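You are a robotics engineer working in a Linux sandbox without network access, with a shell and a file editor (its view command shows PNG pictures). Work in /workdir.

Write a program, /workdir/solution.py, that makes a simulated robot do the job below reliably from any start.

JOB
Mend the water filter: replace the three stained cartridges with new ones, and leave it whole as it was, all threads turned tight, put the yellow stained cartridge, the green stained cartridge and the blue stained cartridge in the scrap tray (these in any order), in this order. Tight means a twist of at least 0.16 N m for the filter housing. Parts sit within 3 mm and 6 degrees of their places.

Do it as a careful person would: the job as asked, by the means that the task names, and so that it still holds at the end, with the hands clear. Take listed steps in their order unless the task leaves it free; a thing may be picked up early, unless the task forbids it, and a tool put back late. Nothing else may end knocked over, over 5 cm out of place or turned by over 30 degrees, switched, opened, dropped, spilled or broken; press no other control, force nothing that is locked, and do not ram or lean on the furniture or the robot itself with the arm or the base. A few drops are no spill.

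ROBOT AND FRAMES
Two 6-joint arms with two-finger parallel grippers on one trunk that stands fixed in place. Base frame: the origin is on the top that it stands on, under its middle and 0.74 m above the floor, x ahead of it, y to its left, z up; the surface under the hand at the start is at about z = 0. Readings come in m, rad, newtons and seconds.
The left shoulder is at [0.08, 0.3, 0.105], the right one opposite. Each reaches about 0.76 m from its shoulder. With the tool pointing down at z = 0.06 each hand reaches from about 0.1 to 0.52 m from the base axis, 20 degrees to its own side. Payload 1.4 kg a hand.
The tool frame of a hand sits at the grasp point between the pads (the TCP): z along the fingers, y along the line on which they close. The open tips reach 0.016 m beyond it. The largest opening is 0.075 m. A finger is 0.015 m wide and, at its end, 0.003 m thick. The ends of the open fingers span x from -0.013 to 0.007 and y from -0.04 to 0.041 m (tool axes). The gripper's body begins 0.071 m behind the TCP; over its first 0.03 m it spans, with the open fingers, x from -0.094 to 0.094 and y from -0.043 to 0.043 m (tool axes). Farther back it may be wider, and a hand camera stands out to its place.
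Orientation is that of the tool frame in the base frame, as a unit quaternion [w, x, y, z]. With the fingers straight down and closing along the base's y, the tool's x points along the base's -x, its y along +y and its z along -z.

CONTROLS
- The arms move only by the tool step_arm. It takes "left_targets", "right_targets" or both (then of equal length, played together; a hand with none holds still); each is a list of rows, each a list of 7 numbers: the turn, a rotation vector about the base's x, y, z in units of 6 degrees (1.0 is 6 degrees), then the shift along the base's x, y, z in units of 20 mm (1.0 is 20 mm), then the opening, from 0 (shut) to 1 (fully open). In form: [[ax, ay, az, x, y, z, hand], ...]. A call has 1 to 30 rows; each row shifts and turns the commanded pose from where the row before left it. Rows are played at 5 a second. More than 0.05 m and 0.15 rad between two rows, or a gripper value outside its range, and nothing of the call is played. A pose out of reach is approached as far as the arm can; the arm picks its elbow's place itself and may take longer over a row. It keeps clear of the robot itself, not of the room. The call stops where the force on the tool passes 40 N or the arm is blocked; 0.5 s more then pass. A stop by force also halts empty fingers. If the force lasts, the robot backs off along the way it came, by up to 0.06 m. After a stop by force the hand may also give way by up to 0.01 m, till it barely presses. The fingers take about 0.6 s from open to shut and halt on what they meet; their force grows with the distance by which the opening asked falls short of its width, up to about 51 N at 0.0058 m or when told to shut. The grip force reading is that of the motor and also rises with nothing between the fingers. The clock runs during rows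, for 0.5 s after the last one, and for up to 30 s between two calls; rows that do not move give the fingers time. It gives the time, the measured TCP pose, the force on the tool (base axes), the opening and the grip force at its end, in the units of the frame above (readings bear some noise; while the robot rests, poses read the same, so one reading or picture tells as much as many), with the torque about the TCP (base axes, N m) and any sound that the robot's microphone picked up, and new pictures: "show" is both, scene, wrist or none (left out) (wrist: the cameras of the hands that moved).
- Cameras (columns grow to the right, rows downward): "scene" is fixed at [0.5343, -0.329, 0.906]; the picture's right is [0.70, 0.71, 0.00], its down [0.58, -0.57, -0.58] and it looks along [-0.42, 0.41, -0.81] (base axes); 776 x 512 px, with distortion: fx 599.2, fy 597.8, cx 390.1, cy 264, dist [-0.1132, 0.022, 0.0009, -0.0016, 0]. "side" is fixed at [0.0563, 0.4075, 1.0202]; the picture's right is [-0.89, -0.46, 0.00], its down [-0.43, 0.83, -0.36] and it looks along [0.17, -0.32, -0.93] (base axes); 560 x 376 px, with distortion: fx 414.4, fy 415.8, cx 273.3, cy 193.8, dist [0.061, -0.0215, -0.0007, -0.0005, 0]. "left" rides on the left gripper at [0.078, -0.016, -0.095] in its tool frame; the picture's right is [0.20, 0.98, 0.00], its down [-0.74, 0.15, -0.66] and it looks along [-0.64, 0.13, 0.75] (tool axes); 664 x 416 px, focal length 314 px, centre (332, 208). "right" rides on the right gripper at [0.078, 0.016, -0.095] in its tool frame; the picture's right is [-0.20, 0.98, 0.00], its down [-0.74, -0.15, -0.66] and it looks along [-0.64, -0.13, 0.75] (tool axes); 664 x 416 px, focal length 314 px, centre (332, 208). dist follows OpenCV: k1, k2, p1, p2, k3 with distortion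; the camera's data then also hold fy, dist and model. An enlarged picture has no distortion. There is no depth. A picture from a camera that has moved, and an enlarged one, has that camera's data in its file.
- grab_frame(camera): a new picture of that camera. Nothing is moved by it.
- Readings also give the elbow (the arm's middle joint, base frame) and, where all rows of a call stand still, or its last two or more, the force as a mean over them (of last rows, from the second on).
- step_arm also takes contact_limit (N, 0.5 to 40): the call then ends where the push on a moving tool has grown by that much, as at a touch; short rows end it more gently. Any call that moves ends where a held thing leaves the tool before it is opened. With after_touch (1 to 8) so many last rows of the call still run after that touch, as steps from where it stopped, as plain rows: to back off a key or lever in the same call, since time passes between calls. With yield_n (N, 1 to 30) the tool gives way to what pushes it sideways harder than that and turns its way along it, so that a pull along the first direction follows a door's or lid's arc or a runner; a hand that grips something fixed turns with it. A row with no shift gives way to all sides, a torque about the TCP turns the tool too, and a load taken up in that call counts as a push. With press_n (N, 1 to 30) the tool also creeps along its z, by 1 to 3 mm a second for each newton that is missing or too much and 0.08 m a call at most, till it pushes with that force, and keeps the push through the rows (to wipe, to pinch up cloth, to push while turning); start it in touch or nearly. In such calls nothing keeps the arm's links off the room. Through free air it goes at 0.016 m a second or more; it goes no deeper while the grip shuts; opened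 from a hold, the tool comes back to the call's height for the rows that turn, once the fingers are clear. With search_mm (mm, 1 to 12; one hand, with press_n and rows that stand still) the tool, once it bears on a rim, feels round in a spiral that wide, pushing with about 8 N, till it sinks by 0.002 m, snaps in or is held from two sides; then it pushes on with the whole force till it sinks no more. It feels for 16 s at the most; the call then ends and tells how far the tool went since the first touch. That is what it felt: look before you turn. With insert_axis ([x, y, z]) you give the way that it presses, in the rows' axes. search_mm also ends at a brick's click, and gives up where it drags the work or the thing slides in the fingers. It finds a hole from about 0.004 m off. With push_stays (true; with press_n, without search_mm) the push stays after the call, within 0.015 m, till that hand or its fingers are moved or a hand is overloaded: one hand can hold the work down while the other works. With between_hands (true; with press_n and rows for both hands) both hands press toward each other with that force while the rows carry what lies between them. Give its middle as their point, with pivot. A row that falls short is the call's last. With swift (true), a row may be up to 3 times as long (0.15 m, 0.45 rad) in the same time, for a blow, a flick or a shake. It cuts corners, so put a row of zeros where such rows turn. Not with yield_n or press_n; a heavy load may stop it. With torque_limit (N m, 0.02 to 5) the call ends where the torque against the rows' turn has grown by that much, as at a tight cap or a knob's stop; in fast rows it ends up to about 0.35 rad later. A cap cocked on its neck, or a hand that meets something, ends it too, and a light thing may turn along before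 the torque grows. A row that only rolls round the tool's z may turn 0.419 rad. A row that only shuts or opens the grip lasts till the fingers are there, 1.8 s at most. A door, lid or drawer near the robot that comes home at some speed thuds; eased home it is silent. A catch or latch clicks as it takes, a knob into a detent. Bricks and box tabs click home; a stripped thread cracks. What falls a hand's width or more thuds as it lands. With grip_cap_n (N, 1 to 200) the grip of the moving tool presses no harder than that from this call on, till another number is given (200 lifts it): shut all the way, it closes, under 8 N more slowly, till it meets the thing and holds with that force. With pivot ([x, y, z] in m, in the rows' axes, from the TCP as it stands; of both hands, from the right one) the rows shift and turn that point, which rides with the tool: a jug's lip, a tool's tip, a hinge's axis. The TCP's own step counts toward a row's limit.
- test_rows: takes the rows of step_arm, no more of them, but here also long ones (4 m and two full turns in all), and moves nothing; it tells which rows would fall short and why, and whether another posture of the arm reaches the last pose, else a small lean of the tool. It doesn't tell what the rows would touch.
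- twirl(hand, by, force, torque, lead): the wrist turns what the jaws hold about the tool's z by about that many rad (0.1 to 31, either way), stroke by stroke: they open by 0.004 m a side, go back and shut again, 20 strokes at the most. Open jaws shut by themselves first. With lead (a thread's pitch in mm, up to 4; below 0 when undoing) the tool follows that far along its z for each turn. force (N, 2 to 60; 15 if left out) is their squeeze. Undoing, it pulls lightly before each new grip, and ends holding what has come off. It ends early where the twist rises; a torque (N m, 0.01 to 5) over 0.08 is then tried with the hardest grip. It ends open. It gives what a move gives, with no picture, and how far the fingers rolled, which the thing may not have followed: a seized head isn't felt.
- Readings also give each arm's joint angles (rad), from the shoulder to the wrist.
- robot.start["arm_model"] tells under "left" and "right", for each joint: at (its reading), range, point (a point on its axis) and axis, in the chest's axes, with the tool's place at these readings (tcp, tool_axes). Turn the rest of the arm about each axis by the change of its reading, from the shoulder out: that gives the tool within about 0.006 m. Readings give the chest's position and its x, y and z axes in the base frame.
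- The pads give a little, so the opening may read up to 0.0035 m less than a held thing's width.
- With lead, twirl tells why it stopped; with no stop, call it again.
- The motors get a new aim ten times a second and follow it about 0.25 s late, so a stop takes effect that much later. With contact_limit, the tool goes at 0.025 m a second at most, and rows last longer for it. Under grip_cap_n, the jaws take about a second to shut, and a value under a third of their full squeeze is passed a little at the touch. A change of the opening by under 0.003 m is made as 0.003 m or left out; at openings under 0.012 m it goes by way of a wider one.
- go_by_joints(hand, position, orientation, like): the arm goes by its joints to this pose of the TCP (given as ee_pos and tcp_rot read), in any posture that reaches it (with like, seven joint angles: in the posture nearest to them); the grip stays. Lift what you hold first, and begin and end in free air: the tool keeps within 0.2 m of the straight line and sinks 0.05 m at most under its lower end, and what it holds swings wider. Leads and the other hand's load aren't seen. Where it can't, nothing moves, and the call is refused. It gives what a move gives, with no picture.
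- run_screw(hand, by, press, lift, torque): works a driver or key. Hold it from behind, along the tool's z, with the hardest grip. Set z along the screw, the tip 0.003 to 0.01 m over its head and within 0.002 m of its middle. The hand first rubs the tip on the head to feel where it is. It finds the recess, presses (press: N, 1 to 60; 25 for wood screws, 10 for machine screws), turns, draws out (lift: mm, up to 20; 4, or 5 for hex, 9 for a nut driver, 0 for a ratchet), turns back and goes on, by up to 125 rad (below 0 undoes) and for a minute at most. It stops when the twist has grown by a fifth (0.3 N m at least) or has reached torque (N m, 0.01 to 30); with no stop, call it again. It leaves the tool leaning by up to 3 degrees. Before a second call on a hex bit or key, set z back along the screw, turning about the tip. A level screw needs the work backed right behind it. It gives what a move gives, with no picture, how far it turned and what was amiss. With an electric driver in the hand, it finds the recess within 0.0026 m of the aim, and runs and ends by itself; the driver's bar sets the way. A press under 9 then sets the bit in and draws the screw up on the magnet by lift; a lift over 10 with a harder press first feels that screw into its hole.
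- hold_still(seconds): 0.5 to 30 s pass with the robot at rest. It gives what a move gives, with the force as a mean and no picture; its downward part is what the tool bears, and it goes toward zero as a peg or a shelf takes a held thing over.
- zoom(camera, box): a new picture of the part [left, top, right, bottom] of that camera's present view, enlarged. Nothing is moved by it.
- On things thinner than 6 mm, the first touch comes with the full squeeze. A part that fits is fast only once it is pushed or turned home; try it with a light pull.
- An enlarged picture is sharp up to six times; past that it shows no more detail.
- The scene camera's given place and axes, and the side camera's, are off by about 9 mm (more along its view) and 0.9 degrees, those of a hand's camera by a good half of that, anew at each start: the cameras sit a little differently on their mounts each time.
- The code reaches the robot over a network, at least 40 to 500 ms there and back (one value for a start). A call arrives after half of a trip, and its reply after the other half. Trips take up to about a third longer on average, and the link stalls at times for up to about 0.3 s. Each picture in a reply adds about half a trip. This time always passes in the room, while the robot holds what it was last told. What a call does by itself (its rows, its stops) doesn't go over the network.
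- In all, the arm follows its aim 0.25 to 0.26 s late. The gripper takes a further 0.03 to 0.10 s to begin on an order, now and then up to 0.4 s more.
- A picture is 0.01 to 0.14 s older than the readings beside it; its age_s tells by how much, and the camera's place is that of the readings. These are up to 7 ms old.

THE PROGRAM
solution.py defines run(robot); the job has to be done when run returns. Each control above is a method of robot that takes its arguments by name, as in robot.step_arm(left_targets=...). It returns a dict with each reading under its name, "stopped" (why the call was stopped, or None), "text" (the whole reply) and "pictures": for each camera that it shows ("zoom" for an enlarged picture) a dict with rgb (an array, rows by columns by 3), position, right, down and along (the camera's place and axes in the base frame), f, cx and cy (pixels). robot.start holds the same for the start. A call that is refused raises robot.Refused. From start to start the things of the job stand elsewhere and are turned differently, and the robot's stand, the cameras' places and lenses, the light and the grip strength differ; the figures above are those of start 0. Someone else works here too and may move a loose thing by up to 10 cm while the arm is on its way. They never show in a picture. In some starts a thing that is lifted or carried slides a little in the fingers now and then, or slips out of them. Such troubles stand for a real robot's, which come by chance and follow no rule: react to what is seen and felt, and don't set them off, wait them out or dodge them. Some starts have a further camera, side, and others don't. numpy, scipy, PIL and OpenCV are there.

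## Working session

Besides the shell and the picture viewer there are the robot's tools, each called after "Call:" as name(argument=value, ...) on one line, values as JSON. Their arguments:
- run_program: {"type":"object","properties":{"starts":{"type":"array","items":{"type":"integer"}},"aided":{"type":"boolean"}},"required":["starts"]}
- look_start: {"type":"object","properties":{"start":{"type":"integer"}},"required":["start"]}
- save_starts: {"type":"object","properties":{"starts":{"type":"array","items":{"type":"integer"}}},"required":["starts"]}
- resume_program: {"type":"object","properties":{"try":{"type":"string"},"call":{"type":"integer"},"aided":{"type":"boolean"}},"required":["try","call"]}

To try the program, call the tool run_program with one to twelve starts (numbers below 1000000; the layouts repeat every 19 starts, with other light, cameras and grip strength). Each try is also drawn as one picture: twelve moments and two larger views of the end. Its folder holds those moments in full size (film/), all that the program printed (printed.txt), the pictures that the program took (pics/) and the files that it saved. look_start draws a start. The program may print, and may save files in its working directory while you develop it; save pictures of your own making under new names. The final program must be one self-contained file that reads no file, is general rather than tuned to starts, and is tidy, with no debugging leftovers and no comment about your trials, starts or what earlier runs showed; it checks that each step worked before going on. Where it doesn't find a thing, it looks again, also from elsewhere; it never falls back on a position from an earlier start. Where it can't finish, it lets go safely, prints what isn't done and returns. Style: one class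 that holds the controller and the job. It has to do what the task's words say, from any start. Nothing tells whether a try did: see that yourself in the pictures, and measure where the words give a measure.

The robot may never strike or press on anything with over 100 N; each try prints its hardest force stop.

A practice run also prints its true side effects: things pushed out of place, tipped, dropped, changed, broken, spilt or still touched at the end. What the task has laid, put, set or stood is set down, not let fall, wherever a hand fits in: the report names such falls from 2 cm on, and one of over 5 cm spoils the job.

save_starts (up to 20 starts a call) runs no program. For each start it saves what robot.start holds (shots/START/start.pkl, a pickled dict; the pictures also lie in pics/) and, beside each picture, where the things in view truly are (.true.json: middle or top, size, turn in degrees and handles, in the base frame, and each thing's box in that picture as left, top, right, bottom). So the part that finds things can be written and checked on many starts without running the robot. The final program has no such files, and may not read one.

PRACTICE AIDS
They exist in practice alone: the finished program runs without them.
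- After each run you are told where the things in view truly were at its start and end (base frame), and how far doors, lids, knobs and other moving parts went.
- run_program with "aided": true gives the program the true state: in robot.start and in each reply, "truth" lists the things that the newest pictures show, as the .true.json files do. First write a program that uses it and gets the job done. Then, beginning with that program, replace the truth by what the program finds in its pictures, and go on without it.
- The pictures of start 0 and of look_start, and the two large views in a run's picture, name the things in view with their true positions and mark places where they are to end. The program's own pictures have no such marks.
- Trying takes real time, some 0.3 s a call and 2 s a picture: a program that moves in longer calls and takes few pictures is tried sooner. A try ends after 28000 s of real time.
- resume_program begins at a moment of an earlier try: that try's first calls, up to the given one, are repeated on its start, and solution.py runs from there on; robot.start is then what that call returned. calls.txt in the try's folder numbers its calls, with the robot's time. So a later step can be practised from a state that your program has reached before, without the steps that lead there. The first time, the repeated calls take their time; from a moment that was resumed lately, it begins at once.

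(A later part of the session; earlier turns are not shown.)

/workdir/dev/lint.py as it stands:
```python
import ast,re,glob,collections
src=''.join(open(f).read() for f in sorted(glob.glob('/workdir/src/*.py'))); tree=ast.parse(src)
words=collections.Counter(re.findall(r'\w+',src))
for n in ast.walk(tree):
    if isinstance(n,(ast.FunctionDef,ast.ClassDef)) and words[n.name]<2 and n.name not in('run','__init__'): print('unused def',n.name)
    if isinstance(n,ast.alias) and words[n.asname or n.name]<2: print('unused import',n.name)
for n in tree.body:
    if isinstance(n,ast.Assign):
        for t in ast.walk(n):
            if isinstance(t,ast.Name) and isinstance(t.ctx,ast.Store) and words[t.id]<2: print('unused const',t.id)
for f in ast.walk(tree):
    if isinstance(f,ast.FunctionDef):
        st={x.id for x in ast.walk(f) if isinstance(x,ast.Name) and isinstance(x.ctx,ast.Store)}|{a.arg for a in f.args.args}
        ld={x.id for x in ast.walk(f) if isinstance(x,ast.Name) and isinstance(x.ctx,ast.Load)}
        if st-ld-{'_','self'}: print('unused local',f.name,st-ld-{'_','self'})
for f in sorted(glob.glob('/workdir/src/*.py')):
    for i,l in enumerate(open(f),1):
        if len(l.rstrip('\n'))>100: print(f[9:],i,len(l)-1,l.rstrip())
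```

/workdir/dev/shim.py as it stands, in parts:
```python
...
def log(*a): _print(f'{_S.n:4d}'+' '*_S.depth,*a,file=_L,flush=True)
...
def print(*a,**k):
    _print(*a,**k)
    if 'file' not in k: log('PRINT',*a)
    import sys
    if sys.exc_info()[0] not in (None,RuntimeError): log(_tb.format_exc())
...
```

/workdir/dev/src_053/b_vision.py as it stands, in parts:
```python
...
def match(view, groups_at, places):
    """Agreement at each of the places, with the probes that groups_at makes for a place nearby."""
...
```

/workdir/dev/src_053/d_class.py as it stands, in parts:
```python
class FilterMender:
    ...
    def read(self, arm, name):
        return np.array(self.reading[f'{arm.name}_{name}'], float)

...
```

Call:
run_program(starts=[179,180,181,182,183,184,185,187,189,197,200,204])

```text
start 179: the program ran to its end; ended at 1650 s after 716 calls; force stops 0; side effects: none; picture: runs/057_start179/film.png
truly, at the start (base frame, m): filter cartridge middle [0.224, -0.22, 0.048], turned -95.0 degrees; filter cartridge middle [0.191, -0.374, 0.048], turned 135.0 degrees; filter cartridge middle [0.164, -0.136, 0.048], turned 55.0 degrees; filter housing middle [0.345, 0.087, 0.093], turned -90.0 degrees; filter housing middle [0.345, -0.008, 0.093], turned -90.0 degrees; filter housing middle [0.345, -0.103, 0.093], turned -90.0 degrees; stained cartridge middle [0.345, 0.087, 0.082], turned -90.0 degrees; stained cartridge middle [0.345, -0.008, 0.082], turned -90.0 degrees; stained cartridge middle [0.345, -0.103, 0.082], turned -90.0 degrees; filter scrap top [0.295, 0.265, 0.004], turned -90.0 degrees; scrap tray middle [0.295, 0.265, 0.02], turned -90.0 degrees; leaflet middle [0.541, 0.184, 0.133], turned -96.0 degrees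; filter base middle [0.345, -0.035, 0.085], turned -90.0 degrees; limiter ring middle [0.205, -0.585, 0.005], turned -90.0 degrees; swivel spout middle [0.345, -0.663, 0.052], turned 0.0 degrees; spout rest middle [0.345, -0.663, 0.023], turned 0.0 degrees
truly, at the end (base frame, m): filter cartridge middle [0.345, 0.087, 0.082], turned -88.0 degrees; filter cartridge middle [0.345, -0.007, 0.082], turned -90.0 degrees; filter cartridge middle [0.345, -0.103, 0.082], turned 60.0 degrees; filter housing middle [0.345, 0.087, 0.093], turned 124.0 degrees; filter housing middle [0.345, -0.008, 0.093], turned 156.0 degrees; filter housing middle [0.345, -0.103, 0.093], turned 77.0 degrees; stained cartridge middle [0.279, 0.231, 0.052], turned -85.0 degrees; stained cartridge middle [0.331, 0.3, 0.052], turned -14.0 degrees; stained cartridge middle [0.243, 0.3, 0.052], turned 20.0 degrees; filter scrap top [0.295, 0.265, 0.004], turned -90.0 degrees; limiter ring middle [0.205, -0.585, 0.005], turned -90.0 degrees; glide ring middle [0.205, -0.675, 0.004], turned -90.0 degrees; swivel spout middle [0.345, -0.663, 0.052], turned 0.0 degrees; spout rest middle [0.345, -0.663, 0.023], turned 0.0 degrees; foot ring middle [0.205, -0.775, 0.006], turned -90.0 degrees; scrap tray middle [0.295, 0.265, 0.02], turned -90.0 degrees
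The job is done.

start 180: the program ran to its end; ended at 1500 s after 671 calls; force stops 0; side effects: none; picture: runs/057_start180/film.png
truly, at the start (base frame, m): filter cartridge middle [0.347, -0.213, 0.048], turned -71.0 degrees; filter cartridge middle [0.202, -0.018, 0.048], turned 49.0 degrees; filter cartridge middle [0.224, -0.187, 0.048], turned -90.0 degrees; filter housing middle [0.395, 0.187, 0.093], turned -90.0 degrees; filter housing middle [0.395, 0.092, 0.093], turned -90.0 degrees; filter housing middle [0.395, -0.003, 0.093], turned -90.0 degrees; stained cartridge middle [0.395, 0.187, 0.082], turned -90.0 degrees; stained cartridge middle [0.395, 0.092, 0.082], turned -90.0 degrees; stained cartridge middle [0.395, -0.003, 0.082], turned -90.0 degrees; filter scrap top [0.345, 0.365, 0.004], turned -90.0 degrees; scrap tray middle [0.345, 0.365, 0.02], turned -90.0 degrees; leaflet middle [0.577, 0.256, 0.133], turned -92.0 degrees; filter base middle [0.395, 0.065, 0.085], turned -90.0 degrees; swivel spout middle [0.395, -0.563, 0.052], turned 0.0 degrees; spout rest middle [0.395, -0.563, 0.023], turned 0.0 degrees; glide ring middle [0.255, -0.575, 0.004], turned -90.0 degrees
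truly, at the end (base frame, m): filter cartridge middle [0.395, 0.187, 0.082], turned -77.0 degrees; filter cartridge middle [0.394, 0.092, 0.082], turned 53.0 degrees; filter cartridge middle [0.394, -0.002, 0.082], turned -29.0 degrees; filter housing middle [0.395, 0.187, 0.093], turned 136.0 degrees; filter housing middle [0.395, 0.092, 0.093], turned 141.0 degrees; filter housing middle [0.395, -0.003, 0.093], turned 91.0 degrees; stained cartridge middle [0.311, 0.331, 0.052], turned 12.0 degrees; stained cartridge middle [0.391, 0.401, 0.052], turned -26.0 degrees; stained cartridge middle [0.297, 0.405, 0.052], turned 3.0 degrees; filter scrap top [0.345, 0.365, 0.004], turned -90.0 degrees; limiter ring middle [0.255, -0.485, 0.005], turned -90.0 degrees; glide ring middle [0.255, -0.575, 0.004], turned -90.0 degrees; foot ring middle [0.255, -0.675, 0.006], turned -90.0 degrees; swivel spout middle [0.395, -0.563, 0.052], turned 0.0 degrees; scrap tray middle [0.345, 0.365, 0.02], turned -90.0 degrees; spout rest middle [0.395, -0.563, 0.023], turned 0.0 degrees
The job is done.

start 181: the program ran to its end; ended at 1635 s after 770 calls; force stops 0; side effects: none; picture: runs/057_start181/film.png
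truly, at the start (base frame, m): filter cartridge middle [0.21, -0.417, 0.048], turned 87.0 degrees; filter cartridge middle [0.192, -0.266, 0.048], turned 19.0 degrees; filter cartridge middle [0.214, -0.118, 0.048], turned 94.0 degrees; filter housing middle [0.345, 0.037, 0.093], turned -90.0 degrees; filter housing middle [0.345, -0.058, 0.093], turned -90.0 degrees; filter housing middle [0.346, -0.153, 0.093], turned -90.0 degrees; stained cartridge middle [0.345, 0.037, 0.082], turned -90.0 degrees; stained cartridge middle [0.345, -0.058, 0.082], turned -90.0 degrees; stained cartridge middle [0.346, -0.153, 0.082], turned -90.0 degrees; filter scrap top [0.295, 0.215, 0.004], turned -90.0 degrees; scrap tray middle [0.295, 0.215, 0.02], turned -90.0 degrees; leaflet middle [0.526, 0.168, 0.133], turned -91.0 degrees; filter base middle [0.345, -0.085, 0.085], turned -90.0 degrees; limiter ring middle [0.205, -0.635, 0.005], turned -90.0 degrees; swivel spout middle [0.345, -0.713, 0.052], turned 0.0 degrees; spout rest middle [0.345, -0.713, 0.023], turned 0.0 degrees
truly, at the end (base frame, m): filter cartridge middle [0.345, 0.038, 0.082], turned -148.0 degrees; filter cartridge middle [0.345, -0.058, 0.082], turned 105.0 degrees; filter cartridge middle [0.344, -0.152, 0.082], turned 42.0 degrees; filter housing middle [0.345, 0.037, 0.093], turned 124.0 degrees; filter housing middle [0.345, -0.058, 0.093], turned 88.0 degrees; filter housing middle [0.344, -0.153, 0.093], turned 83.0 degrees; stained cartridge middle [0.262, 0.191, 0.052], turned -52.0 degrees; stained cartridge middle [0.322, 0.251, 0.052], turned -12.0 degrees; stained cartridge middle [0.241, 0.254, 0.052], turned 173.0 degrees; filter scrap top [0.295, 0.215, 0.004], turned -90.0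 degrees; limiter ring middle [0.205, -0.635, 0.005], turned -90.0 degrees; glide ring middle [0.205, -0.725, 0.004], turned -90.0 degrees; swivel spout middle [0.345, -0.713, 0.052], turned 0.0 degrees; spout rest middle [0.345, -0.713, 0.023], turned 0.0 degrees; scrap tray middle [0.295, 0.215, 0.02], turned -90.0 degrees; foot ring middle [0.205, -0.825, 0.006], turned -90.0 degrees
The job is done.

start 182: the program ran to its end; ended at 1657 s after 726 calls; force stops 0; side effects: none; picture: runs/057_start182/film.png
truly, at the start (base frame, m): filter cartridge middle [0.283, -0.064, 0.048], turned -170.0 degrees; filter cartridge middle [0.236, 0.07, 0.048], turned 144.0 degrees; filter cartridge middle [0.217, -0.226, 0.048], turned 37.0 degrees; filter housing middle [0.395, 0.187, 0.093], turned -90.0 degrees; filter housing middle [0.395, 0.092, 0.093], turned -90.0 degrees; filter housing middle [0.395, -0.003, 0.093], turned -90.0 degrees; stained cartridge middle [0.395, 0.187, 0.082], turned -90.0 degrees; stained cartridge middle [0.395, 0.092, 0.082], turned -90.0 degrees; stained cartridge middle [0.395, -0.003, 0.082], turned -90.0 degrees; filter scrap top [0.345, 0.365, 0.004], turned -90.0 degrees; scrap tray middle [0.345, 0.365, 0.02], turned -90.0 degrees; leaflet middle [0.606, 0.371, 0.133], turned -86.0 degrees; filter base middle [0.395, 0.065, 0.085], turned -90.0 degrees; limiter ring middle [0.255, -0.485, 0.005], turned -90.0 degrees; swivel spout middle [0.395, -0.563, 0.052], turned 0.0 degrees; spout rest middle [0.395, -0.563, 0.023], turned 0.0 degrees
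truly, at the end (base frame, m): filter cartridge middle [0.395, 0.187, 0.082], turned -164.0 degrees; filter cartridge middle [0.394, 0.093, 0.082], turned 131.0 degrees; filter cartridge middle [0.394, -0.002, 0.082], turned 59.0 degrees; filter housing middle [0.395, 0.187, 0.093], turned 135.0 degrees; filter housing middle [0.395, 0.092, 0.093], turned 155.0 degrees; filter housing middle [0.395, -0.003, 0.093], turned -60.0 degrees; stained cartridge middle [0.333, 0.334, 0.052], turned -78.0 degrees; stained cartridge middle [0.389, 0.401, 0.052], turned -24.0 degrees; stained cartridge middle [0.296, 0.403, 0.052], turned 1.0 degrees; filter scrap top [0.345, 0.365, 0.004], turned -90.0 degrees; limiter ring middle [0.255, -0.485, 0.005], turned -90.0 degrees; glide ring middle [0.255, -0.575, 0.004], turned -90.0 degrees; foot ring middle [0.255, -0.675, 0.006], turned -90.0 degrees; swivel spout middle [0.395, -0.563, 0.052], turned 0.0 degrees; scrap tray middle [0.345, 0.365, 0.02], turned -90.0 degrees; spout rest middle [0.395, -0.563, 0.023], turned 0.0 degrees
Setback: the left arm was stopped in row 1 (left hand): the held thing left the tool; the commanded pose is now the measured one.
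The job is done.

start 183: the program ran to its end; ended at 1835 s after 761 calls; force stops 0; side effects: none; picture: runs/057_start183/film.png
truly, at the start (base frame, m): filter cartridge middle [0.144, -0.183, 0.048], turned -75.0 degrees; filter cartridge middle [0.237, 0.015, 0.048], turned 72.0 degrees; filter cartridge middle [0.161, 0.008, 0.048], turned 129.0 degrees; filter housing middle [0.345, 0.137, 0.093], turned -90.0 degrees; filter housing middle [0.345, 0.042, 0.093], turned -90.0 degrees; filter housing middle [0.345, -0.053, 0.093], turned -90.0 degrees; stained cartridge middle [0.345, 0.137, 0.082], turned -90.0 degrees; stained cartridge middle [0.345, 0.042, 0.082], turned -90.0 degrees; stained cartridge middle [0.345, -0.053, 0.082], turned -90.0 degrees; filter scrap top [0.295, 0.315, 0.004], turned -90.0 degrees; leaflet middle [0.546, 0.262, 0.133], turned -89.0 degrees; scrap tray middle [0.295, 0.315, 0.02], turned -90.0 degrees; filter base middle [0.345, 0.015, 0.085], turned -90.0 degrees; limiter ring middle [0.205, -0.535, 0.005], turned -90.0 degrees; swivel spout middle [0.345, -0.613, 0.052], turned 0.0 degrees; spout rest middle [0.345, -0.613, 0.023], turned 0.0 degrees
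truly, at the end (base frame, m): filter cartridge middle [0.344, 0.138, 0.082], turned 62.0 degrees; filter cartridge middle [0.345, 0.043, 0.082], turned 60.0 degrees; filter cartridge middle [0.345, -0.052, 0.082], turned 110.0 degrees; filter housing middle [0.345, 0.137, 0.093], turned 139.0 degrees; filter housing middle [0.345, 0.042, 0.093], turned -124.0 degrees; filter housing middle [0.345, -0.053, 0.093], turned 88.0 degrees; stained cartridge middle [0.279, 0.288, 0.052], turned -3.0 degrees; stained cartridge middle [0.333, 0.352, 0.052], turned -103.0 degrees; stained cartridge middle [0.249, 0.353, 0.052], turned 22.0 degrees; limiter ring middle [0.205, -0.535, 0.005], turned -90.0 degrees; glide ring middle [0.205, -0.625, 0.004], turned -90.0 degrees; swivel spout middle [0.345, -0.613, 0.052], turned 0.0 degrees; foot ring middle [0.205, -0.725, 0.006], turned -90.0 degrees; spout rest middle [0.345, -0.613, 0.023], turned 0.0 degrees; scrap tray middle [0.295, 0.315, 0.02], turned -90.0 degrees
Setback: the left hand has no room for the new yellow cartridge.
The job is done.

start 184: the program ran to its end; ended at 2033 s after 886 calls; force stops 0; side effects: none; picture: runs/057_start184/film.png
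truly, at the start (base frame, m): filter cartridge middle [0.234, -0.297, 0.048], turned -32.0 degrees; filter cartridge middle [0.172, -0.185, 0.048], turned 75.0 degrees; filter cartridge middle [0.217, 0.022, 0.048], turned 79.0 degrees; filter housing middle [0.345, 0.087, 0.093], turned -90.0 degrees; filter housing middle [0.345, -0.008, 0.093], turned -90.0 degrees; filter housing middle [0.345, -0.103, 0.093], turned -90.0 degrees; stained cartridge middle [0.345, 0.087, 0.082], turned -90.0 degrees; stained cartridge middle [0.345, -0.008, 0.082], turned -90.0 degrees; stained cartridge middle [0.345, -0.103, 0.082], turned -90.0 degrees; filter scrap top [0.295, 0.265, 0.004], turned -90.0 degrees; scrap tray middle [0.295, 0.265, 0.02], turned -90.0 degrees; leaflet middle [0.567, 0.181, 0.133], turned -91.0 degrees; filter base middle [0.345, -0.035, 0.085], turned -90.0 degrees; limiter ring middle [0.205, -0.585, 0.005], turned -90.0 degrees; swivel spout middle [0.345, -0.663, 0.052], turned 0.0 degrees; spout rest middle [0.345, -0.663, 0.023], turned 0.0 degrees
truly, at the end (base frame, m): filter cartridge middle [0.345, 0.087, 0.082], turned 67.0 degrees; filter cartridge middle [0.344, -0.008, 0.082], turned 129.0 degrees; filter cartridge middle [0.344, -0.103, 0.082], turned 83.0 degrees; filter housing middle [0.344, 0.087, 0.093], turned 152.0 degrees; filter housing middle [0.345, -0.008, 0.093], turned -177.0 degrees; filter housing middle [0.345, -0.103, 0.093], turned 84.0 degrees; stained cartridge middle [0.279, 0.227, 0.052], turned -119.0 degrees; stained cartridge middle [0.333, 0.302, 0.052], turned -25.0 degrees; stained cartridge middle [0.251, 0.299, 0.052], turned -21.0 degrees; filter scrap top [0.295, 0.265, 0.004], turned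 -90.0 degrees; limiter ring middle [0.205, -0.585, 0.005], turned -90.0 degrees; glide ring middle [0.205, -0.675, 0.004], turned -90.0 degrees; swivel spout middle [0.345, -0.663, 0.052], turned 0.0 degrees; spout rest middle [0.345, -0.663, 0.023], turned 0.0 degrees; scrap tray middle [0.295, 0.265, 0.02], turned -90.0 degrees; foot ring middle [0.205, -0.775, 0.006], turned -90.0 degrees
Setback: the right arm was stopped in row 7 (right hand): the held thing left the tool; the commanded pose is now the measured one.
Setback: the left arm was stopped in row 8 (left hand): the held thing left the tool; the commanded pose is now the measured one.
The job is done.

start 185: the program ran to its end; ended at 1728 s after 701 calls; force stops 0; side effects: none; picture: runs/057_start185/film.png
truly, at the start (base frame, m): filter cartridge middle [0.006, -0.116, 0.048], turned 17.0 degrees; filter cartridge middle [0.109, 0.07, 0.048], turned 139.0 degrees; filter cartridge middle [0.208, 0.075, 0.048], turned -64.0 degrees; filter housing middle [0.341, 0.065, 0.093], turned -135.0 degrees; filter housing middle [0.274, -0.002, 0.093], turned -135.0 degrees; filter housing middle [0.206, -0.069, 0.093], turned -135.0 degrees; stained cartridge middle [0.341, 0.065, 0.082], turned -135.0 degrees; stained cartridge middle [0.274, -0.002, 0.082], turned -135.0 degrees; stained cartridge middle [0.206, -0.069, 0.082], turned -135.0 degrees; filter scrap top [0.431, 0.226, 0.004], turned -135.0 degrees; scrap tray middle [0.431, 0.226, 0.02], turned -135.0 degrees; filter base middle [0.255, -0.021, 0.085], turned -135.0 degrees; leaflet middle [0.583, -0.024, 0.133], turned -135.0 degrees
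truly, at the end (base frame, m): filter cartridge middle [0.341, 0.065, 0.082], turned -33.0 degrees; filter cartridge middle [0.274, -0.003, 0.082], turned 56.0 degrees; filter cartridge middle [0.207, -0.07, 0.082], turned -123.0 degrees; filter housing middle [0.341, 0.065, 0.093], turned 132.0 degrees; filter housing middle [0.274, -0.002, 0.093], turned 131.0 degrees; filter housing middle [0.206, -0.069, 0.093], turned 61.0 degrees; stained cartridge middle [0.398, 0.22, 0.052], turned -1.0 degrees; stained cartridge middle [0.473, 0.241, 0.052], turned -33.0 degrees; stained cartridge middle [0.415, 0.293, 0.052], turned -81.0 degrees; filter scrap top [0.432, 0.226, 0.004], turned -135.0 degrees; swivel spout middle [-0.19, -0.465, 0.052], turned -45.0 degrees
truly, parts that move: third window handle turns from 0 (shut) to 90 (open) degrees: 0 at the start, 0 to 0 on the way, 0 at the end
The job is done.

start 187: the program ran to its end; ended at 1792 s after 760 calls; force stops 0; side effects: none; picture: runs/057_start187/film.png
truly, at the start (base frame, m): filter cartridge middle [0.442, -0.309, 0.048], turned 11.0 degrees; filter cartridge middle [0.279, -0.364, 0.048], turned 22.0 degrees; filter cartridge middle [0.239, -0.214, 0.048], turned 28.0 degrees; filter housing middle [0.345, 0.037, 0.093], turned -90.0 degrees; filter housing middle [0.345, -0.058, 0.093], turned -90.0 degrees; filter housing middle [0.345, -0.153, 0.093], turned -90.0 degrees; stained cartridge middle [0.345, 0.037, 0.082], turned -90.0 degrees; stained cartridge middle [0.345, -0.058, 0.082], turned -90.0 degrees; stained cartridge middle [0.345, -0.153, 0.082], turned -90.0 degrees; filter scrap top [0.295, 0.215, 0.004], turned -90.0 degrees; leaflet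 middle [0.557, 0.245, 0.133], turned -84.0 degrees; scrap tray middle [0.295, 0.215, 0.02], turned -90.0 degrees; filter base middle [0.345, -0.085, 0.085], turned -90.0 degrees; limiter ring middle [0.205, -0.635, 0.005], turned -90.0 degrees; swivel spout middle [0.345, -0.713, 0.052], turned 0.0 degrees; spout rest middle [0.345, -0.713, 0.023], turned 0.0 degrees
truly, at the end (base frame, m): filter cartridge middle [0.344, 0.038, 0.082], turned 70.0 degrees; filter cartridge middle [0.343, -0.058, 0.082], turned 101.0 degrees; filter cartridge middle [0.342, -0.153, 0.082], turned -15.0 degrees; filter housing middle [0.345, 0.038, 0.093], turned 124.0 degrees; filter housing middle [0.343, -0.057, 0.093], turned 101.0 degrees; filter housing middle [0.342, -0.152, 0.093], turned 34.0 degrees; stained cartridge middle [0.263, 0.191, 0.052], turned -103.0 degrees; stained cartridge middle [0.355, 0.255, 0.052], turned -2.0 degrees; stained cartridge middle [0.247, 0.255, 0.052], turned 41.0 degrees; filter scrap top [0.295, 0.215, 0.004], turned -90.0 degrees; limiter ring middle [0.205, -0.635, 0.005], turned -90.0 degrees; glide ring middle [0.205, -0.725, 0.004], turned -90.0 degrees; swivel spout middle [0.345, -0.713, 0.052], turned 0.0 degrees; spout rest middle [0.345, -0.713, 0.023], turned 0.0 degrees; foot ring middle [0.205, -0.825, 0.006], turned -90.0 degrees; scrap tray middle [0.295, 0.215, 0.02], turned -90.0 degrees
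The job is done.

start 189: the program ran to its end; ended at 1805 s after 705 calls; force stops 0; side effects: none; picture: runs/057_start189/film.png
truly, at the start (base frame, m): filter cartridge middle [0.062, -0.134, 0.048], turned 23.0 degrees; filter cartridge middle [0.207, -0.192, 0.048], turned 156.0 degrees; filter cartridge middle [0.272, -0.337, 0.048], turned 136.0 degrees; filter housing middle [0.295, 0.137, 0.093], turned -90.0 degrees; filter housing middle [0.295, 0.042, 0.093], turned -90.0 degrees; filter housing middle [0.295, -0.053, 0.093], turned -90.0 degrees; stained cartridge middle [0.295, 0.137, 0.082], turned -90.0 degrees; stained cartridge middle [0.295, 0.042, 0.082], turned -90.0 degrees; stained cartridge middle [0.295, -0.053, 0.082], turned -90.0 degrees; filter scrap top [0.245, 0.315, 0.004], turned -90.0 degrees; leaflet middle [0.508, 0.291, 0.133], turned -91.0 degrees; scrap tray middle [0.245, 0.315, 0.02], turned -90.0 degrees; filter base middle [0.295, 0.015, 0.085], turned -90.0 degrees; swivel spout middle [0.295, -0.613, 0.052], turned 0.0 degrees; spout rest middle [0.295, -0.613, 0.023], turned 0.0 degrees; glide ring middle [0.155, -0.625, 0.004], turned -90.0 degrees
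truly, at the end (base frame, m): filter cartridge middle [0.295, 0.138, 0.082], turned -56.0 degrees; filter cartridge middle [0.296, 0.042, 0.082], turned -131.0 degrees; filter cartridge middle [0.296, -0.053, 0.082], turned -158.0 degrees; filter housing middle [0.295, 0.137, 0.093], turned 134.0 degrees; filter housing middle [0.295, 0.042, 0.093], turned -140.0 degrees; filter housing middle [0.295, -0.053, 0.093], turned 89.0 degrees; stained cartridge middle [0.242, 0.285, 0.052], turned 18.0 degrees; stained cartridge middle [0.271, 0.351, 0.052], turned -30.0 degrees; stained cartridge middle [0.19, 0.352, 0.052], turned 96.0 degrees; filter scrap top [0.245, 0.315, 0.004], turned -90.0 degrees; limiter ring middle [0.155, -0.535, 0.005], turned -90.0 degrees; glide ring middle [0.155, -0.625, 0.004], turned -90.0 degrees; swivel spout middle [0.295, -0.613, 0.052], turned 0.0 degrees; spout rest middle [0.295, -0.613, 0.023], turned 0.0 degrees; foot ring middle [0.155, -0.725, 0.006], turned -90.0 degrees; scrap tray middle [0.245, 0.315, 0.02], turned -90.0 degrees
The job is done.

start 197: the program ran to its end; ended at 1737 s after 741 calls; force stops 0; side effects: none; picture: runs/057_start197/film.png
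truly, at the start (base frame, m): filter cartridge middle [0.286, 0.055, 0.048], turned 136.0 degrees; filter cartridge middle [0.351, -0.257, 0.048], turned -168.0 degrees; filter cartridge middle [0.109, -0.155, 0.048], turned -135.0 degrees; filter housing middle [0.395, 0.287, 0.093], turned -90.0 degrees; filter housing middle [0.395, 0.192, 0.093], turned -90.0 degrees; filter housing middle [0.395, 0.097, 0.093], turned -90.0 degrees; stained cartridge middle [0.395, 0.287, 0.082], turned -90.0 degrees; stained cartridge middle [0.395, 0.192, 0.082], turned -90.0 degrees; stained cartridge middle [0.395, 0.097, 0.082], turned -90.0 degrees; filter scrap top [0.345, 0.465, 0.004], turned -90.0 degrees; filter base middle [0.395, 0.165, 0.085], turned -90.0 degrees; swivel spout middle [0.395, -0.463, 0.052], turned 0.0 degrees; scrap tray middle [0.345, 0.465, 0.02], turned -90.0 degrees; limiter ring middle [0.255, -0.385, 0.005], turned -90.0 degrees; spout rest middle [0.395, -0.463, 0.023], turned 0.0 degrees; glide ring middle [0.255, -0.475, 0.004], turned -90.0 degrees
truly, at the end (base frame, m): filter cartridge middle [0.395, 0.287, 0.082], turned 120.0 degrees; filter cartridge middle [0.396, 0.192, 0.082], turned -131.0 degrees; filter cartridge middle [0.395, 0.098, 0.082], turned -34.0 degrees; filter housing middle [0.395, 0.287, 0.093], turned 134.0 degrees; filter housing middle [0.395, 0.192, 0.093], turned 143.0 degrees; filter housing middle [0.395, 0.097, 0.093], turned 86.0 degrees; stained cartridge middle [0.348, 0.45, 0.052], turned -64.0 degrees; stained cartridge middle [0.405, 0.507, 0.052], turned 5.0 degrees; stained cartridge middle [0.296, 0.507, 0.052], turned 25.0 degrees; filter scrap top [0.345, 0.465, 0.004], turned -90.0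 degrees; glide ring middle [0.255, -0.475, 0.004], turned -90.0 degrees; limiter ring middle [0.255, -0.385, 0.005], turned -90.0 degrees; foot ring middle [0.255, -0.575, 0.006], turned -90.0 degrees; scrap tray middle [0.345, 0.465, 0.02], turned -90.0 degrees; swivel spout middle [0.395, -0.463, 0.052], turned 0.0 degrees; spout rest middle [0.395, -0.463, 0.023], turned 0.0 degrees
The job is done.

start 200: the program ran to its end; ended at 1584 s after 782 calls; force stops 0; side effects: none; picture: runs/057_start200/film.png
truly, at the start (base frame, m): filter cartridge middle [0.21, -0.417, 0.048], turned 87.0 degrees; filter cartridge middle [0.192, -0.266, 0.048], turned 19.0 degrees; filter cartridge middle [0.214, -0.118, 0.048], turned 94.0 degrees; filter housing middle [0.345, 0.037, 0.093], turned -90.0 degrees; filter housing middle [0.345, -0.058, 0.093], turned -90.0 degrees; filter housing middle [0.346, -0.153, 0.093], turned -90.0 degrees; stained cartridge middle [0.345, 0.037, 0.082], turned -90.0 degrees; stained cartridge middle [0.345, -0.058, 0.082], turned -90.0 degrees; stained cartridge middle [0.346, -0.153, 0.082], turned -90.0 degrees; filter scrap top [0.295, 0.215, 0.004], turned -90.0 degrees; scrap tray middle [0.295, 0.215, 0.02], turned -90.0 degrees; leaflet middle [0.526, 0.168, 0.133], turned -91.0 degrees; filter base middle [0.345, -0.085, 0.085], turned -90.0 degrees; limiter ring middle [0.205, -0.635, 0.005], turned -90.0 degrees; swivel spout middle [0.345, -0.713, 0.052], turned 0.0 degrees; spout rest middle [0.345, -0.713, 0.023], turned 0.0 degrees
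truly, at the end (base frame, m): filter cartridge middle [0.345, 0.037, 0.082], turned -146.0 degrees; filter cartridge middle [0.345, -0.058, 0.082], turned 99.0 degrees; filter cartridge middle [0.344, -0.153, 0.082], turned 44.0 degrees; filter housing middle [0.345, 0.037, 0.093], turned -179.0 degrees; filter housing middle [0.345, -0.058, 0.093], turned 145.0 degrees; filter housing middle [0.345, -0.153, 0.093], turned 87.0 degrees; stained cartridge middle [0.293, 0.18, 0.052], turned -84.0 degrees; stained cartridge middle [0.336, 0.25, 0.052], turned -48.0 degrees; stained cartridge middle [0.252, 0.248, 0.052], turned 47.0 degrees; filter scrap top [0.295, 0.215, 0.004], turned -90.0 degrees; limiter ring middle [0.205, -0.635, 0.005], turned -90.0 degrees; glide ring middle [0.205, -0.725, 0.004], turned -90.0 degrees; swivel spout middle [0.345, -0.713, 0.052], turned 0.0 degrees; spout rest middle [0.345, -0.713, 0.023], turned 0.0 degrees; scrap tray middle [0.295, 0.215, 0.02], turned -90.0 degrees; foot ring middle [0.205, -0.825, 0.006], turned -90.0 degrees
The job is done.

start 204: the program ran to its end; ended at 1646 s after 726 calls; force stops 0; side effects: none; picture: runs/057_start204/film.png
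truly, at the start (base frame, m): filter cartridge middle [0.006, -0.116, 0.048], turned 17.0 degrees; filter cartridge middle [0.109, 0.07, 0.048], turned 139.0 degrees; filter cartridge middle [0.208, 0.075, 0.048], turned -64.0 degrees; filter housing middle [0.341, 0.065, 0.093], turned -135.0 degrees; filter housing middle [0.274, -0.002, 0.093], turned -135.0 degrees; filter housing middle [0.206, -0.069, 0.093], turned -135.0 degrees; stained cartridge middle [0.341, 0.065, 0.082], turned -135.0 degrees; stained cartridge middle [0.274, -0.002, 0.082], turned -135.0 degrees; stained cartridge middle [0.206, -0.069, 0.082], turned -135.0 degrees; filter scrap top [0.431, 0.226, 0.004], turned -135.0 degrees; scrap tray middle [0.431, 0.226, 0.02], turned -135.0 degrees; filter base middle [0.255, -0.021, 0.085], turned -135.0 degrees; leaflet middle [0.583, -0.024, 0.133], turned -135.0 degrees
truly, at the end (base frame, m): filter cartridge middle [0.34, 0.066, 0.082], turned -40.0 degrees; filter cartridge middle [0.274, -0.003, 0.082], turned 63.0 degrees; filter cartridge middle [0.207, -0.07, 0.082], turned -122.0 degrees; filter housing middle [0.34, 0.065, 0.093], turned 84.0 degrees; filter housing middle [0.273, -0.002, 0.093], turned 109.0 degrees; filter housing middle [0.206, -0.069, 0.093], turned 91.0 degrees; stained cartridge middle [0.372, 0.243, 0.052], turned -59.0 degrees; stained cartridge middle [0.48, 0.23, 0.052], turned -62.0 degrees; stained cartridge middle [0.428, 0.294, 0.052], turned 0.0 degrees; filter scrap top [0.432, 0.226, 0.004], turned -135.0 degrees; swivel spout middle [-0.19, -0.465, 0.052], turned -45.0 degrees; spout rest middle [-0.189, -0.465, 0.023], turned -45.0 degrees
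truly, parts that move: third window handle turns from 0 (shut) to 90 (open) degrees: 0 at the start, 0 to 0 on the way, 0 at the end
Setback: the left arm finds no clear way.
The job is done.
```

```bash
cd /workdir; python - <<'EOF'
import re,glob,numpy as np
for f in sorted(glob.glob('/workdir/runs/057*/log.txt')):
    L=open(f).read().split('\n'); tw=[]; sl=[]; mode=None
    for i,l in enumerate(L):
        m=re.match(r' *\d+ > (\w+)',l)
        if m: mode=m[1]
        m=re.search(r'= stop True .*M=\[(.*?)\]',l)
        if m and mode=='tighten': tw.append(float(m[1].split()[2])/100)
        if '> pick' in l: n=0; G=[]
        m=re.search(r'= load \S+ grip \[(.*?)\] tilt (\S+) (\S+)',l)
        if m:
            g=np.array(m[1].split(),float); G.append(round(np.linalg.norm(g)))
            if len(G)==2 and max(G)>7: sl.append((l.split()[0],G[:]))
    print(f[18:26],'noside' if 'NO SIDE' in L[0] else '      ',tw,sl)
EOF
grep -B14 -A12 "PRINT Setback" runs/057_start183/log.txt | grep -v "fit n\|findings" | cut -c1-150;  grep -B6 -A3 "PRINT Setback" runs/057_start204/log.txt | grep -v "fit n\|findings" | cut -c1-330
```

```text
start179 noside [0.83, 0.87, 0.68] []
start180 noside [1.1, 1.12, 0.93] [('183', [8, 9]), ('516', [11, 11])]
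start181 noside [0.81, 0.98, 0.7] []
start182        [0.84, 0.99, 0.92] []
start183 noside [0.82, 1.07, 0.84] [('730', [29, 29])]
start184        [0.91, 1.04, 1.13] [('853', [33, 33])]
start185 noside [0.97, 0.9, 0.93] []
start187        [0.74, 1.09, 0.99] []
start189        [0.82, 0.87, 0.84] []
start197        [0.88, 0.84, 0.97] []
start200 noside [0.58, 0.98, 0.87] [('772', [24, 24])]
start204 noside [0.72, 0.99, 0.83] []
 574      = the yellow stained cartridge table seated False foot [101.4 -55.5   2.5] tilt 0.1 hd 87
 574     = the yellow stained cartridge table seated False foot [101.4 -55.5   2.5] tilt 0.1 hd 87
 574 ---- t=1400 real=1583 cpu=56
 574 > transfer the new yellow cartridge station
 574  = plan (0.17,left,part[57.5  0.  44.9],part[329.  149.9  34. ])
 574  > pick left the new yellow cartridge part[57.5  0.  44.9]
 574   > seek left the new yellow cartridge .
 575    travel l [ 145.5 -118.8  149. ] az -106 tilt 27 e=[-2.9  0.7  2. ] clr 40
 576     = the new yellow cartridge table seated False foot [ 128.9 -171.     1.1] tilt 0.1 hd 78
 576    = the new yellow cartridge table seated False foot [ 128.9 -171.     1.1] tilt 0.1 hd 78
 576 PRINT Setback: the left hand has no room for the new yellow cartridge.
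 576 > free_hands
 577 ---- t=1406 real=1587 cpu=56
 577 > transfer the new yellow cartridge station
 577  = plan (0.14,right,part[41.9  0.  59.8],part[329.  149.9  34. ])
 577  > park the new yellow cartridge station
 578   = plan (0.65,right,part[25.   0.  68.6],part[ 75. 100.   0.])
 578   > pick right the new yellow cartridge part[25.   0.  68.6]
 578    > seek right the new yellow cartridge .
 580     travel l [130.5 531.7 237.6] az 64 tilt 29 e=[-1.3  2.1 -0.4] clr 94
 582     travel r [ 128.9 -170.9  151.4] az 73 tilt 14 e=[-2.8 -3.9  0.8] clr 29
right_finger_force: 0.0
right_joint angles: [-1.136, -0.307, 0.0, 1.669, 1.339, 1.567, 0.002]
right_elbow: [0.0349, -0.2461, 0.357]
right joints allow a turn about the tool's z of: [2.269, -2.269]
chest position: [0.0001, -0.0, 0.105]
chest axes: [[1.0, 0.0, 0.0], [0.0, 1.0, 0.0], [0.0, 0.0, 1.0]]
  92 PRINT Setback: the left arm finds no clear way.
  92 > free_hands
  92 ---- t=198 real=202 cpu=18
  92 > unscrew the housing of the blue station
```

```bash
cd /workdir; ls; wc src/*.py; diff -r src dev/src_053 && echo same
```

```text
dev
pics
runs
shots
solution.py
src
start0
   213   1291   8626 src/a_head.py
   509   3308  25575 src/b_vision.py
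    92    570   4383 src/c_room.py
  1182   6870  62622 src/d_class.py
  1996  12039 101206 total
same
```

```bash
cd /workdir; cat dev/build.py; python dev/build.py final; python dev/lint.py; wc solution.py; grep -n -i -E "shim|debug|pickle|open\(|start [0-9]|trial|TODO|log\.txt|import " solution.py
```

```text
import sys,glob
src=''.join(open(f).read() for f in sorted(glob.glob('/workdir/src/*.py')))
cfg=dict(a.split('=') for a in sys.argv[1:] if '=' in a)
if 'resume' in cfg: cfg['resume']=','.join(p if p[0]=='/' else '/workdir/runs/%s/cp/%s.pkl'%tuple(p.split('@')) for p in cfg['resume'].split(','))
for k in cfg:
    if cfg[k].isdigit(): cfg[k]=int(cfg[k])
if 'final' not in sys.argv: src+=f'\n_CFG={cfg!r}\n'+open('/workdir/dev/shim.py').read()
compile(src,'solution.py','exec'); open('/workdir/solution.py','w').write(src); print(len(src.split('\n')),'lines')
1997 lines
  1996  12039 101206 solution.py
7:from functools import partial
8:from itertools import islice, product
9:from types import SimpleNamespace as Record
11:import cv2
12:import numpy as np
13:from scipy.optimize import least_squares
14:from scipy.spatial.transform import Rotation
684:            trials = motion + np.vstack([STILL, 1e-5 * np.eye(6)])
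685:            misses = ((project(view, moved(points, pivot, trials)) - pixels) * normals).sum(-1)
```

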